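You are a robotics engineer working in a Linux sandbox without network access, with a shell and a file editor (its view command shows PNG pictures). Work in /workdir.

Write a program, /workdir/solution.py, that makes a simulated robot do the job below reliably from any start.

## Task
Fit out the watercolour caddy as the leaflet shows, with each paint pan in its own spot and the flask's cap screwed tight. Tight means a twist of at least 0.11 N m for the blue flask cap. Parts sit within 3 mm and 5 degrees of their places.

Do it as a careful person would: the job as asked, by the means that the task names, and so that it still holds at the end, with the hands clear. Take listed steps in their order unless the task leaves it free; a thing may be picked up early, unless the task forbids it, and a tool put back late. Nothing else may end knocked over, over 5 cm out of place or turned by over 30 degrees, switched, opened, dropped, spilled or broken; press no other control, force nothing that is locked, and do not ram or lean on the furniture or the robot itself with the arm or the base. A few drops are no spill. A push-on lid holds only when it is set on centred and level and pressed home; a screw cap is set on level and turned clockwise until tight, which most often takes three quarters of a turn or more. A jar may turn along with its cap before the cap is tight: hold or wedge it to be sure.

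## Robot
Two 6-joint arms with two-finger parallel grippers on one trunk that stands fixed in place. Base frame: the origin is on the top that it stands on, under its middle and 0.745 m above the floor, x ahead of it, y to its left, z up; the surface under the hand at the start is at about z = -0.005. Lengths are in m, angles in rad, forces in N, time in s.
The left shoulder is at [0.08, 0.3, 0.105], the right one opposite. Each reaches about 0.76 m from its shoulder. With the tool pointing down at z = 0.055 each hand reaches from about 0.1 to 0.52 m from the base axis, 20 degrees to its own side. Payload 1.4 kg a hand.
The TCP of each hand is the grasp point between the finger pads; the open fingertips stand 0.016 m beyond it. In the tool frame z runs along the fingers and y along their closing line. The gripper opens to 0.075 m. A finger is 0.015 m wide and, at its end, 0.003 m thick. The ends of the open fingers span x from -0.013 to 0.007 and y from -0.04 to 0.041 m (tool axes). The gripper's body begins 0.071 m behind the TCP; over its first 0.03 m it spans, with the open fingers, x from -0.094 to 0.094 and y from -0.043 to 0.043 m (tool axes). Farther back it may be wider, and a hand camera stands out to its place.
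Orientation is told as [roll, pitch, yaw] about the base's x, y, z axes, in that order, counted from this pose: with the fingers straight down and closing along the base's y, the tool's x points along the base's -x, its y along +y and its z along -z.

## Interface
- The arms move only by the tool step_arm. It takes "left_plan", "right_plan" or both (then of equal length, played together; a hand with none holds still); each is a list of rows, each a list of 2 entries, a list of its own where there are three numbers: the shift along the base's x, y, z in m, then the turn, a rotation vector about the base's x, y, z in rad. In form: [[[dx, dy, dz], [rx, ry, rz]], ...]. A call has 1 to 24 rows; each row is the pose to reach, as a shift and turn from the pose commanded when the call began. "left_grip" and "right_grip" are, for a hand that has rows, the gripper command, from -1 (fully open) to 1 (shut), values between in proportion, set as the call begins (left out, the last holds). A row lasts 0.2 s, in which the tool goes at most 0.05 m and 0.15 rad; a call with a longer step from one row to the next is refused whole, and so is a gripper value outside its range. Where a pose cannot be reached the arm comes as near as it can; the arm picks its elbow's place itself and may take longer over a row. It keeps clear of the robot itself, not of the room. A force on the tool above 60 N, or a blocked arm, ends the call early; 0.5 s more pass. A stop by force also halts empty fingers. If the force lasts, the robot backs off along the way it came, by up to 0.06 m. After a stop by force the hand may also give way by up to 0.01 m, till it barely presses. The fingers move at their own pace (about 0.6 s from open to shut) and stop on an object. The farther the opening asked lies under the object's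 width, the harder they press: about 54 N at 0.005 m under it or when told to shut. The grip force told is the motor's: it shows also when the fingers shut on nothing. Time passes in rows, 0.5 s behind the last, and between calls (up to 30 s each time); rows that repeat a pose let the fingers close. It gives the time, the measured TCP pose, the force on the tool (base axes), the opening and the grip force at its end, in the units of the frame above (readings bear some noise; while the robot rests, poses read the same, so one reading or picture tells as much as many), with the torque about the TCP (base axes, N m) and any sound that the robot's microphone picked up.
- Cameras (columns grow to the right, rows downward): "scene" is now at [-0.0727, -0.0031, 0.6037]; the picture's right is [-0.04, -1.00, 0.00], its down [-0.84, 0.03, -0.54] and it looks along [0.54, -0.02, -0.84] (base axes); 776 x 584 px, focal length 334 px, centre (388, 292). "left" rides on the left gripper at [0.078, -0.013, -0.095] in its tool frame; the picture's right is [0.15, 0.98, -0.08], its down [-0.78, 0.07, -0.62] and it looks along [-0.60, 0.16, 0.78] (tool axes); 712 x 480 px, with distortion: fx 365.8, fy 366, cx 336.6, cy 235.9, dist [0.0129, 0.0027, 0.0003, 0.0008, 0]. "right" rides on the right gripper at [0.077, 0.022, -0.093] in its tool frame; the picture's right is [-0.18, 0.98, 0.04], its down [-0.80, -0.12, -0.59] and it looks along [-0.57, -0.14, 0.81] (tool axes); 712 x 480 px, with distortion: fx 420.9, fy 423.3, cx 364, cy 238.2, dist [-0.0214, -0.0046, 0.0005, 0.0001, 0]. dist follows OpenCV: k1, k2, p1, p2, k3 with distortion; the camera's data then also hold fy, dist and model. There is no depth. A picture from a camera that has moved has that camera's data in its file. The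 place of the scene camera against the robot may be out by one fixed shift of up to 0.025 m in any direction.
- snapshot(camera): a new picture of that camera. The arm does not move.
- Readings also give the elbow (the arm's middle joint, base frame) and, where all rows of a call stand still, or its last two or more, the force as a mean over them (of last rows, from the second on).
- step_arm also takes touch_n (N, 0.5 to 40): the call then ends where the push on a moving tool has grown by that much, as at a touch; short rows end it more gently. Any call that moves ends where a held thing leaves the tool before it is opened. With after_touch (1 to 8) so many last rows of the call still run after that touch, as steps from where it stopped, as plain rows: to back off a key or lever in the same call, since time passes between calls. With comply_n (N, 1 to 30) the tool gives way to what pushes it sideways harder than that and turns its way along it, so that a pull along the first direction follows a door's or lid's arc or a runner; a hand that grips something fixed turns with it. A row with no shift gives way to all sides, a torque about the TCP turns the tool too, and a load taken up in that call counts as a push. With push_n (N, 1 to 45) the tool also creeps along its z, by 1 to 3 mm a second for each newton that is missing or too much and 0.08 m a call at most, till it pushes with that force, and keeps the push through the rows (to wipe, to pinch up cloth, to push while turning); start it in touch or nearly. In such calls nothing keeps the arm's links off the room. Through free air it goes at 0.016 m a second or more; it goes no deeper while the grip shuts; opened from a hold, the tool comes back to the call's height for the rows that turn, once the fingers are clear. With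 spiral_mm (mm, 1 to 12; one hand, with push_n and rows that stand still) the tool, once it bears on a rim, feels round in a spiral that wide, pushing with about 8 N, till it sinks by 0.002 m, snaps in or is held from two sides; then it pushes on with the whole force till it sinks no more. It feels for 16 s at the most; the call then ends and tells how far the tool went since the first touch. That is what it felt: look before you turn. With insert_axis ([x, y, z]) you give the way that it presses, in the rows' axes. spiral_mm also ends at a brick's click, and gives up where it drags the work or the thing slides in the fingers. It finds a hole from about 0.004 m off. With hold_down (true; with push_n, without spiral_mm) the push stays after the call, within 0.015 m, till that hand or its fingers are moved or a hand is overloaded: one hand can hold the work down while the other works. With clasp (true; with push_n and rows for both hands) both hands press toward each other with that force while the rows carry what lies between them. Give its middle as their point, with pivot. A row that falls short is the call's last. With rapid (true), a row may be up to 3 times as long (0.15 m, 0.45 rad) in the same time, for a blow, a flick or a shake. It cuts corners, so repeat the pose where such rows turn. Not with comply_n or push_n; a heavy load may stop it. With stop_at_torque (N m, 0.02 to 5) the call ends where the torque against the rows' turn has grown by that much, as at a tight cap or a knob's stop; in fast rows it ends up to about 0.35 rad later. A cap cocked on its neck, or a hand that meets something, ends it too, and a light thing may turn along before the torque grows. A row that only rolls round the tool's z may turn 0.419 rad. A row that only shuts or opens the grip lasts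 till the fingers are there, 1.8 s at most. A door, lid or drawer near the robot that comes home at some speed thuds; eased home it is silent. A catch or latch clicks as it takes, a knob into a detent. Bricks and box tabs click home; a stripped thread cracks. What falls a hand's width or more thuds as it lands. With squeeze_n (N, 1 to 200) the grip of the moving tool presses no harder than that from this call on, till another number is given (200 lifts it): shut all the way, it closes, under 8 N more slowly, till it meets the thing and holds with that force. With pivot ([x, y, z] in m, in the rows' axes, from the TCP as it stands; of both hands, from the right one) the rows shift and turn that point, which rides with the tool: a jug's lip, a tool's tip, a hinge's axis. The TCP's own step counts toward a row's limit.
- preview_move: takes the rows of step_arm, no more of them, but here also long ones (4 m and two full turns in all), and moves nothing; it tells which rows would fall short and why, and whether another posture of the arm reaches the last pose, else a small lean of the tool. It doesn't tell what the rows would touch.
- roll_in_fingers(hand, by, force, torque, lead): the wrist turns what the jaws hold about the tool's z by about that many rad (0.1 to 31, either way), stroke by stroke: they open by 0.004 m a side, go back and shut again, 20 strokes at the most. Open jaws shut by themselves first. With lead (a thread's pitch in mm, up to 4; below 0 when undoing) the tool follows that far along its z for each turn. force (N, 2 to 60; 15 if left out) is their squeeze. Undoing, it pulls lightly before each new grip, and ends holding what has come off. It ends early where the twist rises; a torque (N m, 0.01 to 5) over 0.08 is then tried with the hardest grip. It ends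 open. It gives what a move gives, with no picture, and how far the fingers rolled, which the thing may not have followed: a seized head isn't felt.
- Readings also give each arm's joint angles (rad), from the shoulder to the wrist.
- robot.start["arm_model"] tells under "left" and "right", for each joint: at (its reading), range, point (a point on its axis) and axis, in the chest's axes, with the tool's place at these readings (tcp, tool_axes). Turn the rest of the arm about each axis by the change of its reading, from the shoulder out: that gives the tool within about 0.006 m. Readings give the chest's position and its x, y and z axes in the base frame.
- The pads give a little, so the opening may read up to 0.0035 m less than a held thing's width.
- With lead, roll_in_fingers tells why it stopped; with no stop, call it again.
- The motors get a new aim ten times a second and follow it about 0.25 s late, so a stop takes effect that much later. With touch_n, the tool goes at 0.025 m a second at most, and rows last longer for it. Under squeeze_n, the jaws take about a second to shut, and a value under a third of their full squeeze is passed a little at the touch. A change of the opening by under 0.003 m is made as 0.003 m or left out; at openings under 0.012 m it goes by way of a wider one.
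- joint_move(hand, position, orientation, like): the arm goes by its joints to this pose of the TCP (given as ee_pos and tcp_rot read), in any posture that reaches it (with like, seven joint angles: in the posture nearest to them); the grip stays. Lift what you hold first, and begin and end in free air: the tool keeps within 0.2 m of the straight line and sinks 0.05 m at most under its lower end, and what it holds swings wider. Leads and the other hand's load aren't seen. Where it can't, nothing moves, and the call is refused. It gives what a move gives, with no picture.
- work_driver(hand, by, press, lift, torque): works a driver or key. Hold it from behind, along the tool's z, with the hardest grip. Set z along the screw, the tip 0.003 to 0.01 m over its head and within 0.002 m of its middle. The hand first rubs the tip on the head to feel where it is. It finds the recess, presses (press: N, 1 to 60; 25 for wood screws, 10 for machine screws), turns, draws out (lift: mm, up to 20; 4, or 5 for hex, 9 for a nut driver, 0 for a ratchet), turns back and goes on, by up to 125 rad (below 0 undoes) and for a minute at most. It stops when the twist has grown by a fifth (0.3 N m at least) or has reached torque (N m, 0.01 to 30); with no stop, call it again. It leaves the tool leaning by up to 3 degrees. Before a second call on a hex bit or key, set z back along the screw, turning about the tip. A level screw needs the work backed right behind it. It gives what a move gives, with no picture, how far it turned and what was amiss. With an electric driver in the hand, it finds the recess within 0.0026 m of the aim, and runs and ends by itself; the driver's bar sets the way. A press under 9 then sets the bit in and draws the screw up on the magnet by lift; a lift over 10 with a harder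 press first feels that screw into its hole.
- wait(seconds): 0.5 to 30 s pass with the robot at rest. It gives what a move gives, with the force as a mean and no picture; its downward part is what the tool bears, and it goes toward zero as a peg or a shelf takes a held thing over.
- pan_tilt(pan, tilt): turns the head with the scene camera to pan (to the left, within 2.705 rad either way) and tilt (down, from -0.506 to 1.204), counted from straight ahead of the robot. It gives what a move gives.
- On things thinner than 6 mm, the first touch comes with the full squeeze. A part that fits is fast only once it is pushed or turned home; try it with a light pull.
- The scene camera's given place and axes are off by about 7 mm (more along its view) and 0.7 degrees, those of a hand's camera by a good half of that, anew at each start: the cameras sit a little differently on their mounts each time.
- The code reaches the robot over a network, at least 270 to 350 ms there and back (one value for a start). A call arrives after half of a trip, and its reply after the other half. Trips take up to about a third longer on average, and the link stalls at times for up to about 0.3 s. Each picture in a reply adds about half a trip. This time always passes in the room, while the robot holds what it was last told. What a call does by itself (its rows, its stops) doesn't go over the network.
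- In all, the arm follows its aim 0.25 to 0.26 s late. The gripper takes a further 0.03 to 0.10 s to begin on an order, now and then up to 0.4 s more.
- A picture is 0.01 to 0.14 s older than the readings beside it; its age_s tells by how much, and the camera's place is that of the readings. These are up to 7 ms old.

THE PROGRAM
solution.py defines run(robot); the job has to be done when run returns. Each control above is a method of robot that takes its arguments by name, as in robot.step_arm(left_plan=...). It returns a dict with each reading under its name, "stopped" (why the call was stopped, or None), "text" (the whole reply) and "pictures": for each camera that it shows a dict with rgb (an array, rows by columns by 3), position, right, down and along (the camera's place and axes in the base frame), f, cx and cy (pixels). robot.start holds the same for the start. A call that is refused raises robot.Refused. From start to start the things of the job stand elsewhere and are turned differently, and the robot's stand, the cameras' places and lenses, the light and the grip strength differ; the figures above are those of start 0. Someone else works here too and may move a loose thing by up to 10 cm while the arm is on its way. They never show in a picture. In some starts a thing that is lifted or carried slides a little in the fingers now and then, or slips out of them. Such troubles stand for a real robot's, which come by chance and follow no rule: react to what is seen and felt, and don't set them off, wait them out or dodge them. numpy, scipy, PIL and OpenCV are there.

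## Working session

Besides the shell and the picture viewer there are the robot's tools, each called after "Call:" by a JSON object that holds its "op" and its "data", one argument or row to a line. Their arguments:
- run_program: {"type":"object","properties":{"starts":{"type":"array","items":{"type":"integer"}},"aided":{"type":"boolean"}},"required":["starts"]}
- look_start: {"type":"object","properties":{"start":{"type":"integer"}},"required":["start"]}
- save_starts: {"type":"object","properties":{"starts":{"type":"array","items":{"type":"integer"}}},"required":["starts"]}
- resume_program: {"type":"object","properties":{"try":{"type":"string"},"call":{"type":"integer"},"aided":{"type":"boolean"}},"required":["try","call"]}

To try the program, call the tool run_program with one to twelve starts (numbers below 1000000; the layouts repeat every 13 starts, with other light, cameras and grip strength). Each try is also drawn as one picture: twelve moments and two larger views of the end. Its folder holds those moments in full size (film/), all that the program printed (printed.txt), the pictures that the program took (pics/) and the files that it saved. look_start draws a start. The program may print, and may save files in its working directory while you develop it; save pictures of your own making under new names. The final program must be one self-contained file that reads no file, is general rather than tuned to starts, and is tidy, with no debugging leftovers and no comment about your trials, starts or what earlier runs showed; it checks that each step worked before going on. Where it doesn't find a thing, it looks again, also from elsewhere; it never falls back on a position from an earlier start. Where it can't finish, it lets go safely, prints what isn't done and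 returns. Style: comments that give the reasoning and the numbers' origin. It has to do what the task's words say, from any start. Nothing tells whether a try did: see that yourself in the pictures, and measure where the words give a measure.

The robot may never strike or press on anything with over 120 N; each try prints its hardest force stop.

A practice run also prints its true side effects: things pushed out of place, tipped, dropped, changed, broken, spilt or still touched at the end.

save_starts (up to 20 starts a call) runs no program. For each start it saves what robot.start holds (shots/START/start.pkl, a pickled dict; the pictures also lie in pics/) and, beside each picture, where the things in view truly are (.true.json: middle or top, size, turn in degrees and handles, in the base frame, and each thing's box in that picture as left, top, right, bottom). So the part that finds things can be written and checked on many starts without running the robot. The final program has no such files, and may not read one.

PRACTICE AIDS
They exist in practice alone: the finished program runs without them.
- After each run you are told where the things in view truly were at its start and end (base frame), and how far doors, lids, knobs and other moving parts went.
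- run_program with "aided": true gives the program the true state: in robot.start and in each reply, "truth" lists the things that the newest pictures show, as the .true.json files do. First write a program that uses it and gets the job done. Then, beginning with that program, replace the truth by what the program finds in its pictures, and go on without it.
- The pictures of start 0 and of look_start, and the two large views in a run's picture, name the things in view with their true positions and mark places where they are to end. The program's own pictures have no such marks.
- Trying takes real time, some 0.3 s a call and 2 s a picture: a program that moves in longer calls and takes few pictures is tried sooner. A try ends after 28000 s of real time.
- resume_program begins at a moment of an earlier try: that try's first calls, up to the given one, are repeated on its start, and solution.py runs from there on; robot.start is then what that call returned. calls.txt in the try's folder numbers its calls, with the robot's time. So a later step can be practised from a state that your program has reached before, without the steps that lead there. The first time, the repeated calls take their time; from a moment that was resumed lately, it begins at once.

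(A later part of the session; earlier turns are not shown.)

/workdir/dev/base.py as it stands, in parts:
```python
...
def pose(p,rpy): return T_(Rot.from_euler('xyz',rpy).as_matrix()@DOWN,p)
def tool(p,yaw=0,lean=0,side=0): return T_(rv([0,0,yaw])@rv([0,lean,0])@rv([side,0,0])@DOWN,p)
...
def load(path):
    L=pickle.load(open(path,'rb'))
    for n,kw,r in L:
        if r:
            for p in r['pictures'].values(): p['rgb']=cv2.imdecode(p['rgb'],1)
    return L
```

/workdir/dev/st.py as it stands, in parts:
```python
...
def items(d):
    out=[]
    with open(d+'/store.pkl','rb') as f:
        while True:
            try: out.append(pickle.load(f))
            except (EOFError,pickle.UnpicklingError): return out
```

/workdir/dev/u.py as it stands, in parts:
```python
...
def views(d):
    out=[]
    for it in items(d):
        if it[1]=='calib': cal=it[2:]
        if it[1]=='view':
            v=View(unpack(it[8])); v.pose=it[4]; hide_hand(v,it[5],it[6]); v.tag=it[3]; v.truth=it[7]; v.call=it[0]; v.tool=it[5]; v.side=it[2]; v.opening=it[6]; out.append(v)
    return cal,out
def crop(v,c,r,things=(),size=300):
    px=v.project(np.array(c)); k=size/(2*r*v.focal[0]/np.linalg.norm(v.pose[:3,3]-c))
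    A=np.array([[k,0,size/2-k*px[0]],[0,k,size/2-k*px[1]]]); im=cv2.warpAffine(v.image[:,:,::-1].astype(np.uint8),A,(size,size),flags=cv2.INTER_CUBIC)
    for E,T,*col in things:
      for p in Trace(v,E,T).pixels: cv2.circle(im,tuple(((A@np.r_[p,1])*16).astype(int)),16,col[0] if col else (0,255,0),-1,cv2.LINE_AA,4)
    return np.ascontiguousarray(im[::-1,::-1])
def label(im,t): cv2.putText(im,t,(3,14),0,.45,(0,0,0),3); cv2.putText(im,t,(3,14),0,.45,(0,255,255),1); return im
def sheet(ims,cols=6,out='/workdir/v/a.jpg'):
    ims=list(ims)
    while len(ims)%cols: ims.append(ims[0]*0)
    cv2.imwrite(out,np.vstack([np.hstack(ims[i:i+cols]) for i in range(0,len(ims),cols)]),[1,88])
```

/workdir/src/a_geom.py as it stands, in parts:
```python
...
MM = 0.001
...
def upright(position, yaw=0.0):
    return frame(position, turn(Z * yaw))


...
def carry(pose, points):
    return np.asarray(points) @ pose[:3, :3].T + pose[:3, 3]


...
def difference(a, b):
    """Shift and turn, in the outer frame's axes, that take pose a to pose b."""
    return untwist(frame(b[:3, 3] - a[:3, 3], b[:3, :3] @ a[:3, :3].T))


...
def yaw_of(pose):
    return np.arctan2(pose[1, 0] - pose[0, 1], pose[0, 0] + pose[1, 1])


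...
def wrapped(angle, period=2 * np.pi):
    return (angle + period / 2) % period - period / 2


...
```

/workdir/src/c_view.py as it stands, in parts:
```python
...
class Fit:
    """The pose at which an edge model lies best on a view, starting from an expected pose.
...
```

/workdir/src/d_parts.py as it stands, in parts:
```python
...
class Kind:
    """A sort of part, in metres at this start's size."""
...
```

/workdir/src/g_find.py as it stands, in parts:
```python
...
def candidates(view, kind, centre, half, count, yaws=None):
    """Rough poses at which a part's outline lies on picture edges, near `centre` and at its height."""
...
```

```bash
cd /workdir; cat dev/t12.py dev/t7.py dev/st.py; ls -la runs/008_start28 runs/008_start28/* runs/005_start13 | head -80; cat shots/0/pics/000_scene.true.json | head -80
```

```text
from u import *
import time
TR=pickle.load(open('dev/truth.pkl','rb')); OBS={}
for d in sorted(glob.glob('runs/008_*')):
    (size,caddy,W,arms,_),V=views(d); u=size*MM
    for name in Kind.TABLE:
        k=Kind(name,u); F=[]; t=time.time()
        for v in V:
            for p in candidates(v,k,v.tool[:3,3]*(1,1,0),.16,10 if name=='pan' else 3):
                f=Fit(v,k.edges,p,STANDING)
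                if f.seen>.6: F.append((f,v))
        F.sort(key=lambda o:-o[0].quality); C=[]
        for f,v in F:
            for c in C:
                if np.linalg.norm(c[0][0].pose[:2,3]-f.pose[:2,3])<.006 and (not k.period or abs(wrapped(yaw_of(f.pose)-yaw_of(c[0][0].pose),k.period))<.1):
                    if all(o[1] is not v for o in c): c.append((f,v))
                    break
            else: C.append([(f,v)])
        C.sort(key=lambda c:-sum(o[0].quality**3 for o in c)); good=C[:k.count]; bad=[o[0].quality for c in C[k.count:] for o in c]
        q=[o[0].quality for c in good for o in c]; sp=np.vstack([np.array([o[0].pose[:3,3] for o in c])-np.mean([o[0].pose[:3,3] for o in c],0)*(1,1,0) for c in good])*1e3
        print(d[-2:],name.ljust(6),'n',len(q),'q',np.percentile(q,[0,25,50,100]),'worst best %.2f'%min(c[0][0].quality for c in good),'false',np.sort(bad)[::-1][:3],'spread',sp.std(0),'z %.1f'%sp[:,2].mean(),'t %.2f'%((time.time()-t)/len(V)))
        OBS.setdefault(name,[]).extend((d,V.index(v),f.pose,u) for c in good for f,v in c)
pickle.dump(OBS,open('dev/obs.pkl','wb'))
import sys,glob,pickle; sys.path.insert(0,'/workdir/dev')
import vis0; from mont import mont
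for f in 'a_geom','b_edges','c_view': exec(open(f'/workdir/src/{f}.py').read())
def fixn(f):
    return f
def rack(g): return np.vstack([block((40,160),g['h'])]+[rim((0,(i-2.5)*g['pitch'],g['h']),(g['cx'],g['cy']),step=3.3) for i in range(6)])
def pan(g): return np.vstack([block((32,g['w']),g['h'],step=2.7),rim((0,0,g['ph']),(g['px'],g['py']),step=2.7)])
def eraser(g): return block((g['w'],40),g['h'],step=2.7)
def dish(g): return np.vstack([block((g['w'],76),g['h'],step=2.7)]+[ring((0,y*g['y'],g['h']),g['r'],'hollow') for y in(-1,1)])
def cup(g): return np.vstack([ring((0,0,g['h']),22,'top'),ring((0,0,g['h']),g['ri'],'hollow'),ring((0,0,0),g['rf'],'foot'),mantle([(3,g['rm']),(35,g['rm'])])])
def cap(g): return np.vstack([ring((0,0,g['h']),g['r'],'top'),ring((0,0,0),g['rf'],'foot'),mantle([(2,g['rm']),(12,g['rm'])])])
def flask(g):
    R=2.5;w=17; E=[ring((0,0,g['hn']),g['rn'],'top',16),mantle([(56,g['rn2']),(62,g['rn2'])])]
    for k,(sx,sy) in enumerate([(1,1),(-1,1),(-1,-1),(1,-1)]):
        E.append(mantle([(4,R),(50,R)],np.array([sx,sy,0])*(w-R),k*np.pi/2,np.pi/2))
        for z,first in ((g['h']-R,0),(g['z0']+R,-np.pi/2)):
            m=mantle([(-13,R),(13,R)],NOWHERE,first,np.pi/2)
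            E.append(moved(m,upright(NOWHERE,k*np.pi/2)@frame((w-R,0,z),turn(X*np.pi/2))))
    return np.vstack(E)
K=dict(rack=(rack,dict(h=16,pitch=26,cx=33.2,cy=22.2),'rack',90,180,2),pan=(pan,dict(w=21,h=15,ph=16,px=29.4,py=18.4),'paint',90,180,10),eraser=(eraser,dict(w=26,h=18),'eraser',90,180,8),
  dish=(dish,dict(w=40,h=18,y=18,r=15),'dish',90,180,5),cup=(cup,dict(h=38,ri=19,rf=22,rm=22),'cup',0,1,5),flask=(flask,dict(h=54,z0=0,hn=64,rn=6,rn2=6),'flask',0,90,8),cap=(cap,dict(h=16,r=12,rf=12,rm=12),'flask',0,1,5))
def draw(v,items,k=1):
    im=cv2.resize(v.image[:,:,::-1].astype(np.uint8),None,fx=k,fy=k,interpolation=cv2.INTER_CUBIC).copy()
    for E,T,col in items:
        for p in Trace(v,E,T).pixels: cv2.circle(im,tuple(((p+.5)*k*16-8).astype(int)),20,col,-1,cv2.LINE_AA,4)
    return im
def crop(v,E,T,size=300,col=(0,255,255)):
    px=v.project(carry(T,E[:,:3])); c=(px.min(0)+px.max(0))/2; k=size/((px.max(0)-px.min(0)).max()*1.3)
    A=np.array([[k,0,size/2-k*c[0]],[0,k,size/2-k*c[1]]]); im=cv2.warpAffine(v.image[:,:,::-1].astype(np.uint8),A,(size,size),flags=cv2.INTER_CUBIC)
    for p in Trace(v,E,T).pixels: cv2.circle(im,tuple(((A@np.r_[p,1])*16).astype(int)),18,col,-1,cv2.LINE_AA,4)
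    return im[::-1,::-1]
def sheet(ims,out,cols=6):
    ims=list(ims)
    while len(ims)%cols: ims.append(ims[0]*0)
    cv2.imwrite(out,np.vstack([np.hstack(ims[i:i+cols]) for i in range(0,len(ims),cols)]),[1,88])
if __name__=='__main__':
  TR=pickle.load(open('dev/truth.pkl','rb')); _,_,XM=pickle.load(open('dev/fing.pkl','rb')); XM=XM[-12:]
  views=[]
  for ri,d in enumerate(sorted(glob.glob('runs/005_*'))):
    s,S=vis0.shots(d); tr=TR[int(d.split('start')[1])%13]; c=tr['walnut watercolour caddy']
    M=twist(XM[2*ri+1])@inverse(vis0.campose(s['pictures']['right']))@vis0.rd(s,'right')
    for cam,pic,last,_ in S:
        if cam!='right': continue
        v=View(pic); o=vis0.View(pic); vis0.finger_mask(o,M,.075); v.valid=o.mask; v.pose=vis0.rd(last,'right')@inverse(M)
        views.append((v,tr,c['size'][0]/.28,c['foot_top_z'][0]))
  ims=[]
  for name in sys.argv[1:]:
    fn,g,key,_,sym,dy=K[name]; obs=[]; E0=fn(g); top=E0[np.abs(E0[:,2]-g['h'])<1.1]
    if name=='flask': top=block((32,32),54); top=top[top[:,2]==54]
    for v,tr,sc,z0 in views:
        u=sc*MM
        for n,t in tr.items():
            if key not in n or t['centre'][1]>0.02: continue
            ce=np.array(t['centre'])
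            if name!='cap' and not v.shows(v.project(ce)): continue
            pl=Plan(v,ce+([-.06,0,0] if name=='cap' else 0),.12 if name in('rack','cap') else .06,z0+g['h']*u,.001)
            wt=1.0
            if name=='cap': wt=cv2.blur(((pl.image[...,2]>pl.image[...,0]*1.3)).astype(np.float32),(15,15))
            for sco,x,y,yaw in pl.match(scaled(top,u),np.radians(np.arange(0,sym,dy)) if name not in('rack',) else np.radians(t['yaw']+90+np.arange(-8,9,2)),4,.015,wt):
                if name=='cap' or np.hypot(x-ce[0],y-ce[1])<.025:
                    f=Fit(v,scaled(E0,u),upright((x,y,z0),yaw),trust(10,3))
                    if f.seen>.75 and f.quality>.35 and sco>.2: obs.append([v,f.pose,u,f])
                    break
    keys=list(g); p=np.array([g[k] for k in keys],float)
    for it in range(8):
        E=fn(dict(zip(keys,p))); dE=[(fn(dict(zip(keys,p+np.eye(len(p))[k]*1e-4)))[:,:3]-E[:,:3])*1e4 for k in range(len(p))]; A=np.eye(len(p))*1.; b=np.zeros(len(p)); rs=[]
        for o in obs:
            v,T,u,_=o; f=Fit(v,scaled(E,u),T,trust(10,3),reaches=(4,3) if it<4 else (2,)); o[1]=T=f.pose; o[3]=f; t=f.trace
            C=inverse(v.pose)@T; P=carry(C,t.points); nf=t.normal*v.focal; gP=np.c_[nf/P[:,2:],-(nf*P[:,:2]).sum(1)/P[:,2]**2]@C[:3,:3]
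            Jm=np.c_[gP,np.cross(t.points,gP)]; Jg=np.array([(gP*e[t.index]*u).sum(1) for e in dE]).T; w=f.clear/(1+(f.miss/(1.2 if it<4 else .6))**2)
            Kk=np.linalg.solve((Jm.T*w)@Jm+trust(5,3),(Jm.T*w)); Jr=Jg-Jm@(Kk@Jg); A+=(Jg.T*w)@Jr; b+=(Jg.T*w)@f.miss; rs+=list(f.miss[f.clear>.5])
        p+=np.linalg.solve(A,b)
    print(name,len(obs),'res %.2f'%np.median(np.abs(rs)),'q',np.percentile([o[3].quality for o in obs],[0,25,50]).round(2),' '.join(f'{k}={x:.2f}' for k,x in zip(keys,p)))
    E=fn(dict(zip(keys,p))); ims+=[crop(o[0],scaled(E,o[2]),o[1]) for o in (obs*6)[::max(1,len(obs)//6)][:6]]
  sheet(ims,'v/a.jpg')
import pickle,glob,sys,numpy as np
np.set_printoptions(precision=2,suppress=True,linewidth=220)
def items(d):
    out=[]
    with open(d+'/store.pkl','rb') as f:
        while True:
            try: out.append(pickle.load(f))
            except (EOFError,pickle.UnpicklingError): return out
-rw-r--r-- 1 agent agent    2344 Jan  1  1970 runs/008_start28/calls.txt
-rw-r--r-- 1 agent agent 1505722 Jan  1  1970 runs/008_start28/film.png
-rw-r--r-- 1 agent agent   13383 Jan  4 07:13 runs/008_start28/notes.txt
-rw-r--r-- 1 agent agent       0 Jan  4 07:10 runs/008_start28/printed.txt
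-rw-r--r-- 1 agent agent   39609 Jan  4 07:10 runs/008_start28/solution.py
-rw-r--r-- 1 agent agent 3897547 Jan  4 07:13 runs/008_start28/store.pkl

runs/005_start13:
total 23112
drwxr-xr-x  2 agent agent     4096 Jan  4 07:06 .
drwxr-xr-x 23 agent agent     4096 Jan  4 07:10 ..
-rw-r--r--  1 agent agent     1684 Jan  1  1970 calls.txt
-rw-r--r--  1 agent agent  1450900 Jan  1  1970 film.png
-rw-r--r--  1 agent agent 22186084 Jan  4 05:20 log.pkl
-rw-r--r--  1 agent agent        5 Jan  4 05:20 printed.txt
-rw-r--r--  1 agent agent     5956 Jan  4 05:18 solution.py

runs/008_start28:
total 5360
drwxr-xr-x  4 agent agent    4096 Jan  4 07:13 .
drwxr-xr-x 23 agent agent    4096 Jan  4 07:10 ..
-rw-r--r--  1 agent agent    2344 Jan  1  1970 calls.txt
drwxr-xr-x  2 agent agent    4096 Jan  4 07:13 film
-rw-r--r--  1 agent agent 1505722 Jan  1  1970 film.png
-rw-r--r--  1 agent agent   13383 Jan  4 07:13 notes.txt
drwxr-xr-x  2 agent agent    4096 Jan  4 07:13 pics
-rw-r--r--  1 agent agent       0 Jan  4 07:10 printed.txt
-rw-r--r--  1 agent agent   39609 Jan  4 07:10 solution.py
-rw-r--r--  1 agent agent 3897547 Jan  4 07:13 store.pkl

runs/008_start28/film:
total 3308
drwxr-xr-x 2 agent agent   4096 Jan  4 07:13 .
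drwxr-xr-x 4 agent agent   4096 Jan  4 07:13 ..
-rw-r--r-- 1 agent agent 288461 Jan  1  1970 00_0s.png
-rw-r--r-- 1 agent agent 296672 Jan  1  1970 01_8s.png
-rw-r--r-- 1 agent agent 277337 Jan  1  1970 02_29s.png
-rw-r--r-- 1 agent agent 274137 Jan  1  1970 03_41s.png
-rw-r--r-- 1 agent agent 271331 Jan  1  1970 04_66s.png
-rw-r--r-- 1 agent agent 272498 Jan  1  1970 05_80s.png
-rw-r--r-- 1 agent agent 276005 Jan  1  1970 06_100s.png
-rw-r--r-- 1 agent agent 274424 Jan  1  1970 07_114s.png
-rw-r--r-- 1 agent agent 275703 Jan  1  1970 08_134s.png
-rw-r--r-- 1 agent agent 275940 Jan  1  1970 09_154s.png
-rw-r--r-- 1 agent agent 274632 Jan  1  1970 10_185s.png
-rw-r--r-- 1 agent agent 295168 Jan  1  1970 11_197s.png

runs/008_start28/pics:
total 24540
drwxr-xr-x 2 agent agent   4096 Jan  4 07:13 .
drwxr-xr-x 4 agent agent   4096 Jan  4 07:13 ..
-rw-r--r-- 1 agent agent    275 Jan  1  1970 000_left.json
-rw-r--r-- 1 agent agent 474620 Jan  1  1970 000_left.png
-rw-r--r-- 1 agent agent    281 Jan  1  1970 000_right.json
-rw-r--r-- 1 agent agent 549712 Jan  1  1970 000_right.png
-rw-r--r-- 1 agent agent    197 Jan  1  1970 000_scene.json
-rw-r--r-- 1 agent agent 656693 Jan  1  1970 000_scene.png
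-rw-r--r-- 1 agent agent    195 Jan  1  1970 005_scene.json
-rw-r--r-- 1 agent agent 672092 Jan  1  1970 005_scene.png
-rw-r--r-- 1 agent agent    279 Jan  1  1970 008_left.json
-rw-r--r-- 1 agent agent 517032 Jan  1  1970 008_left.png
-rw-r--r-- 1 agent agent    277 Jan  1  1970 010_left.json
-rw-r--r-- 1 agent agent 489203 Jan  1  1970 010_left.png
-rw-r--r-- 1 agent agent    277 Jan  1  1970 013_left.json
-rw-r--r-- 1 agent agent 478180 Jan  1  1970 013_left.png
-rw-r--r-- 1 agent agent    275 Jan  1  1970 015_left.json
-rw-r--r-- 1 agent agent 497177 Jan  1  1970 015_left.png
-rw-r--r-- 1 agent agent    277 Jan  1  1970 018_left.json
-rw-r--r-- 1 agent agent 501556 Jan  1  1970 018_left.png
-rw-r--r-- 1 agent agent    276 Jan  1  1970 020_left.json
-rw-r--r-- 1 agent agent 503118 Jan  1  1970 020_left.png
-rw-r--r-- 1 agent agent    274 Jan  1  1970 023_left.json
-rw-r--r-- 1 agent agent 521605 Jan  1  1970 023_left.png
-rw-r--r-- 1 agent agent    277 Jan  1  1970 025_left.json
-rw-r--r-- 1 agent agent 490298 Jan  1  1970 025_left.png
-rw-r--r-- 1 agent agent    277 Jan  1  1970 028_left.json
-rw-r--r-- 1 agent agent 472133 Jan  1  1970 028_left.png
-rw-r--r-- 1 agent agent    276 Jan  1  1970 030_left.json
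-rw-r--r-- 1 agent agent 512436 Jan  1  1970 030_left.png
-rw-r--r-- 1 agent agent    277 Jan  1  1970 036_right.json
{"time_s": 0.0, "things": [{"name": "walnut watercolour caddy", "centre": [0.305, 0.12, 0.024], "size": [0.289, 0.217, 0.035], "yaw": -97.0, "tilt": 0, "foot_top_z": [0.007, 0.042], "box": [233, 241, 397, 346]}, {"name": "black pan rack", "centre": [0.453, 0.102, 0.015], "size": [0.165, 0.041, 0.016], "yaw": 83.0, "tilt": 0, "foot_top_z": [0.007, 0.023], "box": [297, 224, 372, 247]}, {"name": "black pan rack", "centre": [0.409, -0.26, 0.015], "size": [0.165, 0.041, 0.016], "yaw": 83.0, "tilt": 0, "foot_top_z": [0.007, 0.023], "box": [458, 235, 536, 259]}, {"name": "yellow paint pan", "centre": [0.245, -0.165, 0.015], "size": [0.022, 0.033, 0.016], "yaw": -11.0, "tilt": 0, "foot_top_z": [0.007, 0.023], "box": [456, 305, 475, 320]}, {"name": "orange paint pan", "centre": [0.41, 0.376, 0.015], "size": [0.022, 0.033, 0.016], "yaw": 71.0, "tilt": 0, "foot_top_z": [0.007, 0.023], "box": [199, 243, 218, 261]}, {"name": "red paint pan", "centre": [0.336, 0.383, 0.015], "size": [0.022, 0.033, 0.016], "yaw": 143.0, "tilt": 0, "foot_top_z": [0.007, 0.023], "box": [185, 271, 207, 289]}, {"name": "pink paint pan", "centre": [0.347, -0.268, 0.015], "size": [0.022, 0.033, 0.016], "yaw": -104.0, "tilt": 0, "foot_top_z": [0.007, 0.023], "box": [500, 261, 512, 279]}, {"name": "purple paint pan", "centre": [0.299, -0.222, 0.015], "size": [0.022, 0.033, 0.016], "yaw": 65.0, "tilt": 0, "foot_top_z": [0.007, 0.023], "box": [481, 279, 497, 298]}, {"name": "blue paint pan", "centre": [0.289, 0.304, 0.015], "size": [0.022, 0.033, 0.016], "yaw": -61.0, "tilt": 0, "foot_top_z": [0.007, 0.023], "box": [220, 288, 238, 308]}, {"name": "teal paint pan", "centre": [0.355, 0.334, 0.015],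 "size": [0.022, 0.033, 0.016], "yaw": 69.0, "tilt": 0, "foot_top_z": [0.007, 0.023], "box": [212, 263, 232, 281]}, {"name": "green paint pan", "centre": [0.301, -0.181, 0.015], "size": [0.022, 0.033, 0.016], "yaw": -101.0, "tilt": 0, "foot_top_z": [0.007, 0.023], "box": [463, 279, 475, 297]}, {"name": "beige paint pan", "centre": [0.284, 0.4, 0.015], "size": [0.022, 0.033, 0.016], "yaw": -34.0, "tilt": 0, "foot_top_z": [0.007, 0.023], "box": [168, 292, 191, 310]}, {"name": "brown paint pan", "centre": [0.407, 0.331, 0.015], "size": [0.022, 0.033, 0.016], "yaw": -109.0, "tilt": 0, "foot_top_z": [0.007, 0.023], "box": [220, 244, 239, 261]}, {"name": "grey paint pan", "centre": [0.245, -0.22, 0.015], "size": [0.022, 0.033, 0.016], "yaw": -29.0, "tilt": 0, "foot_top_z": [0.007, 0.023], "box": [483, 303, 504, 321]}, {"name": "black paint pan", "centre": [0.365, -0.184, 0.015], "size": [0.022, 0.033, 0.016], "yaw": 65.0, "tilt": 0, "foot_top_z": [0.007, 0.023], "box": [458, 255, 473, 273]}, {"name": "square water flask", "centre": [0.337, -0.334, 0.04], "size": [0.035, 0.035, 0.066], "yaw": -154.0, "tilt": 0, "foot_top_z": [0.007, 0.073], "box": [526, 252, 558, 283]}]}
```

View /workdir/start0/pics/000_scene.png

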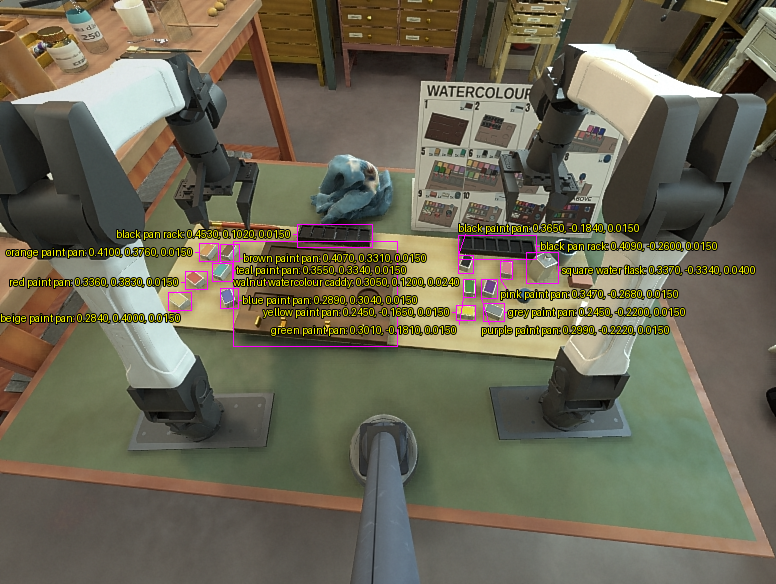

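```bash
cd /workdir; cat > dev/t13.py <<'E'
from u import *
(size,caddy,W,arms,_),V=views('runs/008_start28')
print(len(V),[v.tag for v in V])
ims=[np.ascontiguousarray(V[i].image[::-1,::-1,::-1].astype(np.uint8)) for i in (2,10,18,26)]
sheet(ims,2)
E
python3 dev/t13.py
```

```text
24 ['brush', 'brush', 'brush', 'brush', 'brush', 'brush', 'brush', 'cup', 'cup', 'cup', 'cup', 'cup', 'cup', 'dish', 'dish', 'dish', 'dish', 'dish', 'rack', 'rack', 'rack', 'rack', 'rack', 'rack']Traceback (most recent call last):
  File "/workdir/dev/t13.py", line 4, in <module>
    ims=[np.ascontiguousarray(V[i].image[::-1,::-1,::-1].astype(np.uint8)) for i in (2,10,18,26)]
                              ~^^^
IndexError: list index out of range
```

```bash
cd /workdir; sed -i 's/(2,10,18,26)/(2,10,15,20)/' dev/t13.py; python3 dev/t13.py
```

```text
24 ['brush', 'brush', 'brush', 'brush', 'brush', 'brush', 'brush', 'cup', 'cup', 'cup', 'cup', 'cup', 'cup', 'dish', 'dish', 'dish', 'dish', 'dish', 'rack', 'rack', 'rack', 'rack', 'rack', 'rack']
```

View /workdir/v/a.jpg

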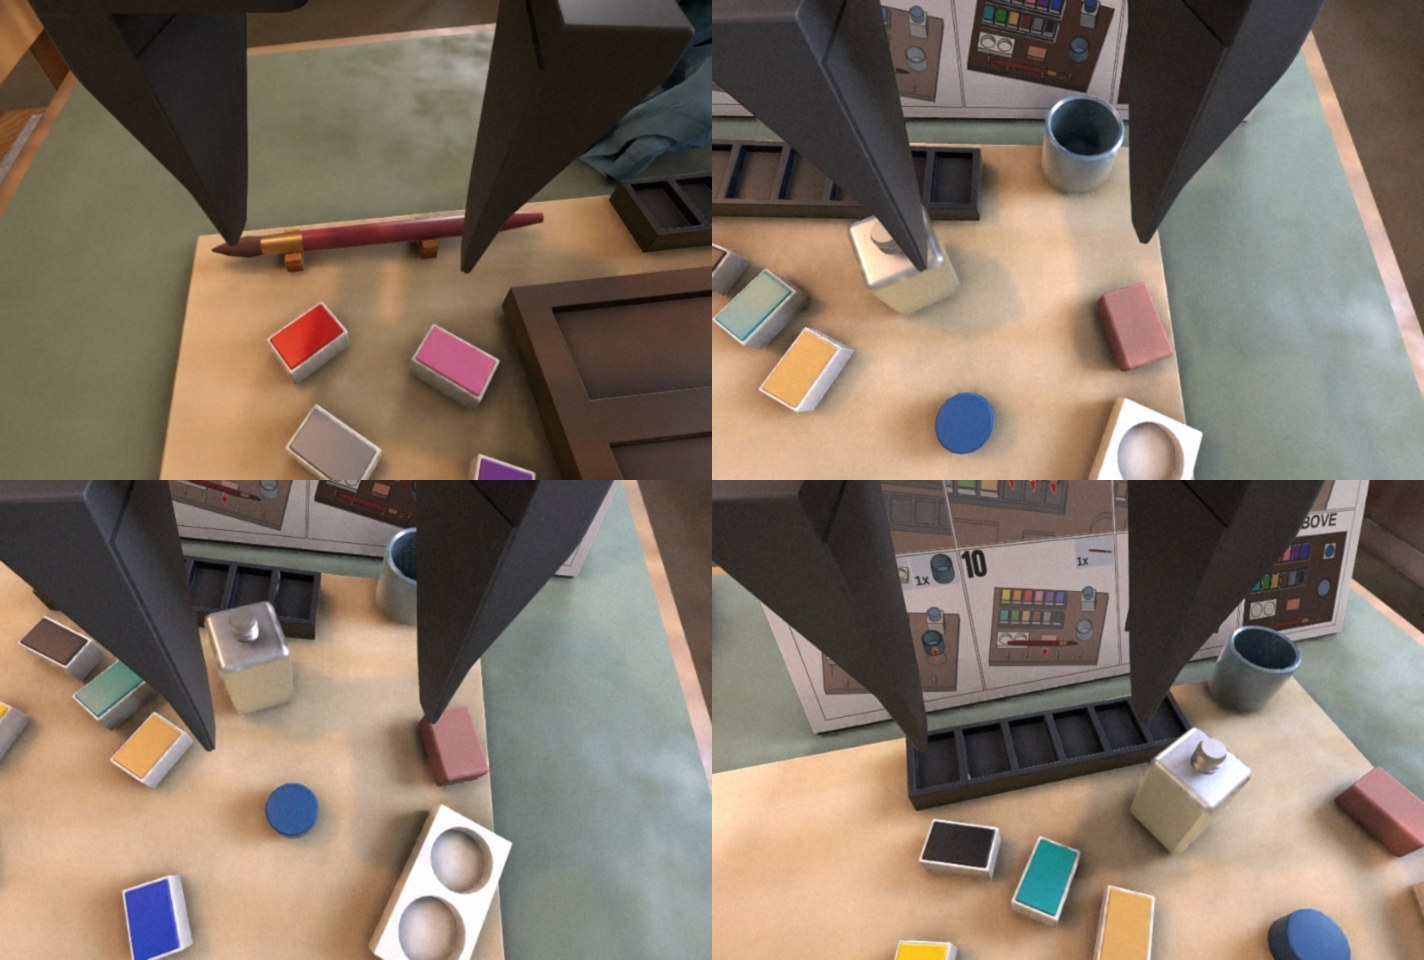

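```bash
cd /workdir; cat > dev/t14.py <<'E'
from u import *
import time
OBS={}; BAD={}
KEY=dict(rack='rack',pan='paint',flask='flask',eraser='eraser',dish='dish',cup='cup')
for d in sorted(glob.glob('runs/008_*')):
    (size,caddy,W,arms,t0),V=views(d); u=size*MM
    T={}
    for tr in [t0]+[v.truth for v in V]:
        for t in tr: T[(t['name'],round(t['centre'][1],2))]=t
    for name in Kind.TABLE:
        k=Kind(name,u); F=[]
        for v in V:
            for p in candidates(v,k,v.tool[:3,3]*(1,1,0)+Z*(4*u if name=='brush' else 0),.16,10 if name=='pan' else 3):
                f=Fit(v,k.edges,p,STANDING)
                if f.seen>.6: F.append((f,v))
        F.sort(key=lambda o:-o[0].quality)
        if name in KEY:
            P=[W@upright((*t['centre'][:2],t['foot_top_z'][0]),np.radians(t['yaw']+(90 if (t['size'][0]>t['size'][1])!=(k.box[0]>k.box[1]) else 0))) for (n,_),t in T.items() if KEY[name] in n and 'cap' not in n]
        else: P=[F[0][0].pose]
        good={};bad=[]
        for f,v in F:
            for i,p in enumerate(P):
                if np.linalg.norm(p[:2,3]-f.pose[:2,3])<.008 and (not k.period or abs(wrapped(yaw_of(f.pose)-yaw_of(p),k.period))<.14):
                    good.setdefault((i,V.index(v)),(f,difference(p,f.pose)[:3]*1e3)); break
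            else: bad.append((d,V.index(v),f.pose,u,f.quality))
        q=[f.quality for f,_ in good.values()]; sp=np.array([e for _,e in good.values()])
        print(d[-2:],name.ljust(6),len(P),'n',len(q),'q',np.percentile(q,[0,25,50,100]),'false',np.array([b[4] for b in bad[:3]]),'err',sp.mean(0).round(1),sp.std(0).round(1))
        OBS.setdefault(name,[]).extend((d,j,f.pose,u) for (i,j),(f,_) in good.items()); BAD.setdefault(name,[]).extend(bad[:2])
pickle.dump((OBS,BAD),open('dev/obs.pkl','wb'))
E
python3 dev/t14.py
```

```text
28 rack   2 n 9 q [0.75 0.79 0.84 0.91] false [0.82 0.8  0.77] err [-0.8 -3.1 -1.5] [0.9 0.5 1. ]
28 pan    12 n 58 q [0.62 0.8  0.85 0.98] false [0.64 0.63 0.62] err [-1.6 -1.2 -1.9] [1.2 3.  0.7]
28 flask  1 n 6 q [0.47 0.53 0.6  0.85] false [0.66 0.63 0.63] err [-0.5 -3.6 -4.3] [2.2 0.7 0.6]
28 cap    1 n 11 q [0.45 0.52 0.6  0.97] false [0.53 0.51 0.51] err [-0.7 -0.6  0.2] [1.3 1.3 0.8]Traceback (most recent call last):
  File "/workdir/dev/t14.py", line 27, in <module>
    print(d[-2:],name.ljust(6),len(P),'n',len(q),'q',np.percentile(q,[0,25,50,100]),'false',np.array([b[4] for b in bad[:3]]),'err',sp.mean(0).round(1),sp.std(0).round(1))
                                                     ~~~~~~~~~~~~~^^^^^^^^^^^^^^^^^
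    return _quantile_unchecked(
        a, q, axis, out, overwrite_input, method, keepdims, weights)
    return _ureduce(a,
                    func=_quantile_ureduce_func,
    ...<5 lines>...
                    overwrite_input=overwrite_input,
                    method=method)
    r = func(a, **kwargs)
    result = _quantile(arr,
                       quantiles=q,
    ...<2 lines>...
                       out=out,
                       weights=wgt)
    slices_having_nans = np.isnan(arr[-1, ...])
                                  ~~~^^^^^^^^^
IndexError: index -1 is out of bounds for axis 0 with size 0
```

```bash
cd /workdir; python3 - <<'E'
import pickle
TR=pickle.load(open('dev/truth.pkl','rb'))
print({k:len(v) for k,v in TR.items()}); print(list(TR[2].keys()))
for n,t in TR[2].items(): print(n,t)
E
sed -i "s/for tr in \[t0\]+/for tr in [pickle.load(open('dev\/truth.pkl','rb'))[int(d[-2:])%13].values(),t0]+/; s/q=\[f.quality for f,_ in good.values()\]; sp=np.array(\[e for _,e in good.values()\])/q=[f.quality for f,_ in good.values()] or [0]; sp=np.array([e for _,e in good.values()] or [[0,0,0]])/" dev/t14.py; python3 dev/t14.py
```

```text
{0: 16, 1: 16, 2: 16, 3: 19, 4: 16, 5: 16, 6: 17, 7: 16, 8: 16, 9: 16, 10: 16, 11: 16, 12: 17}
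['walnut watercolour caddy', 'black pan rackTrue', 'black pan rackFalse', 'yellow paint pan', 'orange paint pan', 'red paint pan', 'pink paint pan', 'purple paint pan', 'blue paint pan', 'teal paint pan', 'green paint pan', 'beige paint pan', 'brown paint pan', 'grey paint pan', 'black paint pan', 'square water flask']
walnut watercolour caddy {'name': 'walnut watercolour caddy', 'centre': [0.327, 0.17, 0.019], 'size': [0.287, 0.216, 0.035], 'yaw': -96.0, 'tilt': 0, 'foot_top_z': [0.002, 0.037]}
black pan rackTrue {'name': 'black pan rack', 'centre': [0.475, 0.127, 0.01], 'size': [0.164, 0.041, 0.016], 'yaw': 84.0, 'tilt': 0, 'foot_top_z': [0.002, 0.018]}
black pan rackFalse {'name': 'black pan rack', 'centre': [0.43, -0.192, 0.01], 'size': [0.164, 0.041, 0.016], 'yaw': 83.0, 'tilt': 0, 'foot_top_z': [0.002, 0.018], 'box': [406, 79, 730, 197]}
yellow paint pan {'name': 'yellow paint pan', 'centre': [0.338, -0.096, 0.01], 'size': [0.022, 0.033, 0.016], 'yaw': -115.0, 'tilt': 0, 'foot_top_z': [0.002, 0.018]}
orange paint pan {'name': 'orange paint pan', 'centre': [0.29, 0.416, 0.01], 'size': [0.022, 0.033, 0.016], 'yaw': -178.0, 'tilt': 0, 'foot_top_z': [0.002, 0.018]}
red paint pan {'name': 'red paint pan', 'centre': [0.448, 0.401, 0.01], 'size': [0.022, 0.033, 0.016], 'yaw': 27.0, 'tilt': 0, 'foot_top_z': [0.002, 0.018]}
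pink paint pan {'name': 'pink paint pan', 'centre': [0.422, 0.338, 0.01], 'size': [0.022, 0.033, 0.016], 'yaw': 134.0, 'tilt': 0, 'foot_top_z': [0.002, 0.018]}
purple paint pan {'name': 'purple paint pan', 'centre': [0.365, 0.341, 0.01], 'size': [0.022, 0.033, 0.016], 'yaw': -120.0, 'tilt': 0, 'foot_top_z': [0.002, 0.018]}
blue paint pan {'name': 'blue paint pan', 'centre': [0.243, -0.192, 0.01], 'size': [0.022, 0.033, 0.016], 'yaw': 105.0, 'tilt': 0, 'foot_top_z': [0.002, 0.018]}
teal paint pan {'name': 'teal paint pan', 'centre': [0.359, -0.159, 0.01], 'size': [0.022, 0.033, 0.016], 'yaw': -133.0, 'tilt': 0, 'foot_top_z': [0.002, 0.018], 'box': [586, -5, 659, 25]}
green paint pan {'name': 'green paint pan', 'centre': [0.277, -0.095, 0.01], 'size': [0.022, 0.033, 0.016], 'yaw': -72.0, 'tilt': 0, 'foot_top_z': [0.002, 0.018]}
beige paint pan {'name': 'beige paint pan', 'centre': [0.325, -0.182, 0.01], 'size': [0.022, 0.033, 0.016], 'yaw': -126.0, 'tilt': 0, 'foot_top_z': [0.002, 0.018]}
brown paint pan {'name': 'brown paint pan', 'centre': [0.298, 0.36, 0.01], 'size': [0.022, 0.033, 0.016], 'yaw': -34.0, 'tilt': 0, 'foot_top_z': [0.002, 0.018]}
grey paint pan {'name': 'grey paint pan', 'centre': [0.398, 0.398, 0.01], 'size': [0.022, 0.033, 0.016], 'yaw': 135.0, 'tilt': 0, 'foot_top_z': [0.002, 0.018]}
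black paint pan {'name': 'black paint pan', 'centre': [0.388, -0.125, 0.01], 'size': [0.022, 0.033, 0.016], 'yaw': 150.0, 'tilt': 0, 'foot_top_z': [0.002, 0.018], 'box': [652, -7, 733, 60]}
square water flask {'name': 'square water flask', 'centre': [0.368, -0.236, 0.035], 'size': [0.035, 0.035, 0.066], 'yaw': 17.0, 'tilt': 0, 'foot_top_z': [0.002, 0.067], 'box': [419, -3, 541, 116]}
28 rack   2 n 9 q [0.75 0.79 0.84 0.91] false [0.82 0.8  0.77] err [-0.8 -3.1 -1.5] [0.9 0.5 1. ]
28 pan    12 n 58 q [0.62 0.8  0.85 0.98] false [0.64 0.63 0.62] err [-1.6 -1.2 -1.9] [1.2 3.  0.7]
28 flask  1 n 6 q [0.47 0.53 0.6  0.85] false [0.66 0.63 0.63] err [-0.5 -3.6 -4.3] [2.2 0.7 0.6]
28 cap    1 n 11 q [0.45 0.52 0.6  0.97] false [0.53 0.51 0.51] err [-0.7 -0.6  0.2] [1.3 1.3 0.8]
28 eraser 0 n 1 q [0. 0. 0. 0.] false [0.92 0.91 0.86] err [0. 0. 0.] [0. 0. 0.]
28 dish   0 n 1 q [0. 0. 0. 0.] false [0.97 0.96 0.93] err [0. 0. 0.] [0. 0. 0.]
28 cup    0 n 1 q [0. 0. 0. 0.] false [0.81 0.8  0.79] err [0. 0. 0.] [0. 0. 0.]
28 brush  1 n 5 q [0.45 0.78 0.84 0.89] false [0.78 0.77 0.76] err [ 0.5  1.7 -0.1] [1.6 4.5 1.5]
30 rack   2 n 11 q [0.64 0.85 0.92 0.96] false [0.9  0.84 0.82] err [-4.8 -3.7 -2.2] [0.7 1.2 1.4]
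30 pan    12 n 61 q [0.62 0.75 0.83 0.99] false [0.91 0.65 0.65] err [-4.4 -1.8 -2.3] [1.4 2.5 0.9]
30 flask  1 n 4 q [0.6  0.61 0.65 0.74] false [0.74 0.64 0.63] err [-4.1 -2.7 -6.5] [2.  0.6 1.8]
30 cap    1 n 11 q [0.56 0.67 0.72 0.95] false [0.65 0.55 0.5 ] err [ 2.3  0.8 -0.5] [1.3 0.9 0.8]
30 eraser 0 n 1 q [0. 0. 0. 0.] false [0.82 0.82 0.79] err [0. 0. 0.] [0. 0. 0.]
30 dish   1 n 2 q [0.87 0.89 0.9  0.94] false [0.96 0.94 0.93] err [-6.9 -3.6 -0.1] [0.3 0.6 0.1]
30 cup    1 n 5 q [0.75 0.77 0.79 0.79] false [0.76 0.36 0.35] err [-5.6 -4.  -1. ] [0.7 0.7 0.7]
30 brush  1 n 6 q [0.41 0.49 0.7  0.8 ] false [0.79 0.78 0.78] err [ 1.7 -0.7 -2.3] [3.  2.4 1.3]
33 rack   2 n 1 q [0. 0. 0. 0.] false [0.98 0.98 0.96] err [0. 0. 0.] [0. 0. 0.]
33 pan    12 n 23 q [0.44 0.74 0.8  0.94] false [0.98 0.91 0.9 ] err [-3.8  0.9 -2.6] [2.9 2.9 1.2]
33 flask  1 n 2 q [0.44 0.45 0.47 0.49] false [0.69 0.62 0.61] err [-6.8 -3.4 -5.1] [0.4 1.  3.2]
33 cap    1 n 7 q [0.62 0.69 0.71 0.85] false [0.5  0.48 0.46] err [1.7 1.9 0.1] [2.1 1.6 0.6]
33 eraser 0 n 1 q [0. 0. 0. 0.] false [0.89 0.75 0.75] err [0. 0. 0.] [0. 0. 0.]
33 dish   0 n 1 q [0. 0. 0. 0.] false [0.94 0.93 0.92] err [0. 0. 0.] [0. 0. 0.]
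33 cup    0 n 1 q [0. 0. 0. 0.] false [0.85 0.8  0.79] err [0. 0. 0.] [0. 0. 0.]
33 brush  1 n 4 q [0.28 0.38 0.48 0.85] false [0.73 0.72 0.72] err [3.  0.3 0. ] [1.8 4.4 0.4]
```

```bash
cd /workdir; python3 dev/t12.py > /dev/null; cat > dev/t15.py <<'E'
from u import *
OBS=pickle.load(open('dev/obs.pkl','rb')); VV={}
ims=[]
for name in sys.argv[1:]:
    O=OBS[name]
    for d,j,pose,u in [O[i] for i in np.linspace(0,len(O)-1,6).astype(int)]:
        if d not in VV: VV[d]=views(d)[1]
        v=VV[d][j]; k=Kind(name,u); f=Fit(v,k.edges,pose,STANDING)
        ims.append(label(crop(v,carry(pose,k.box*(0,0,.5)),np.linalg.norm(k.box)*.55,[(k.edges,f.pose)],260),'%s q%.2f z%.1f'%(d[-2:],f.quality,f.pose[2,3]*1e3)))
sheet(ims)
E
python3 dev/t15.py flask cap eraser cup
```

```text
(no output)
```

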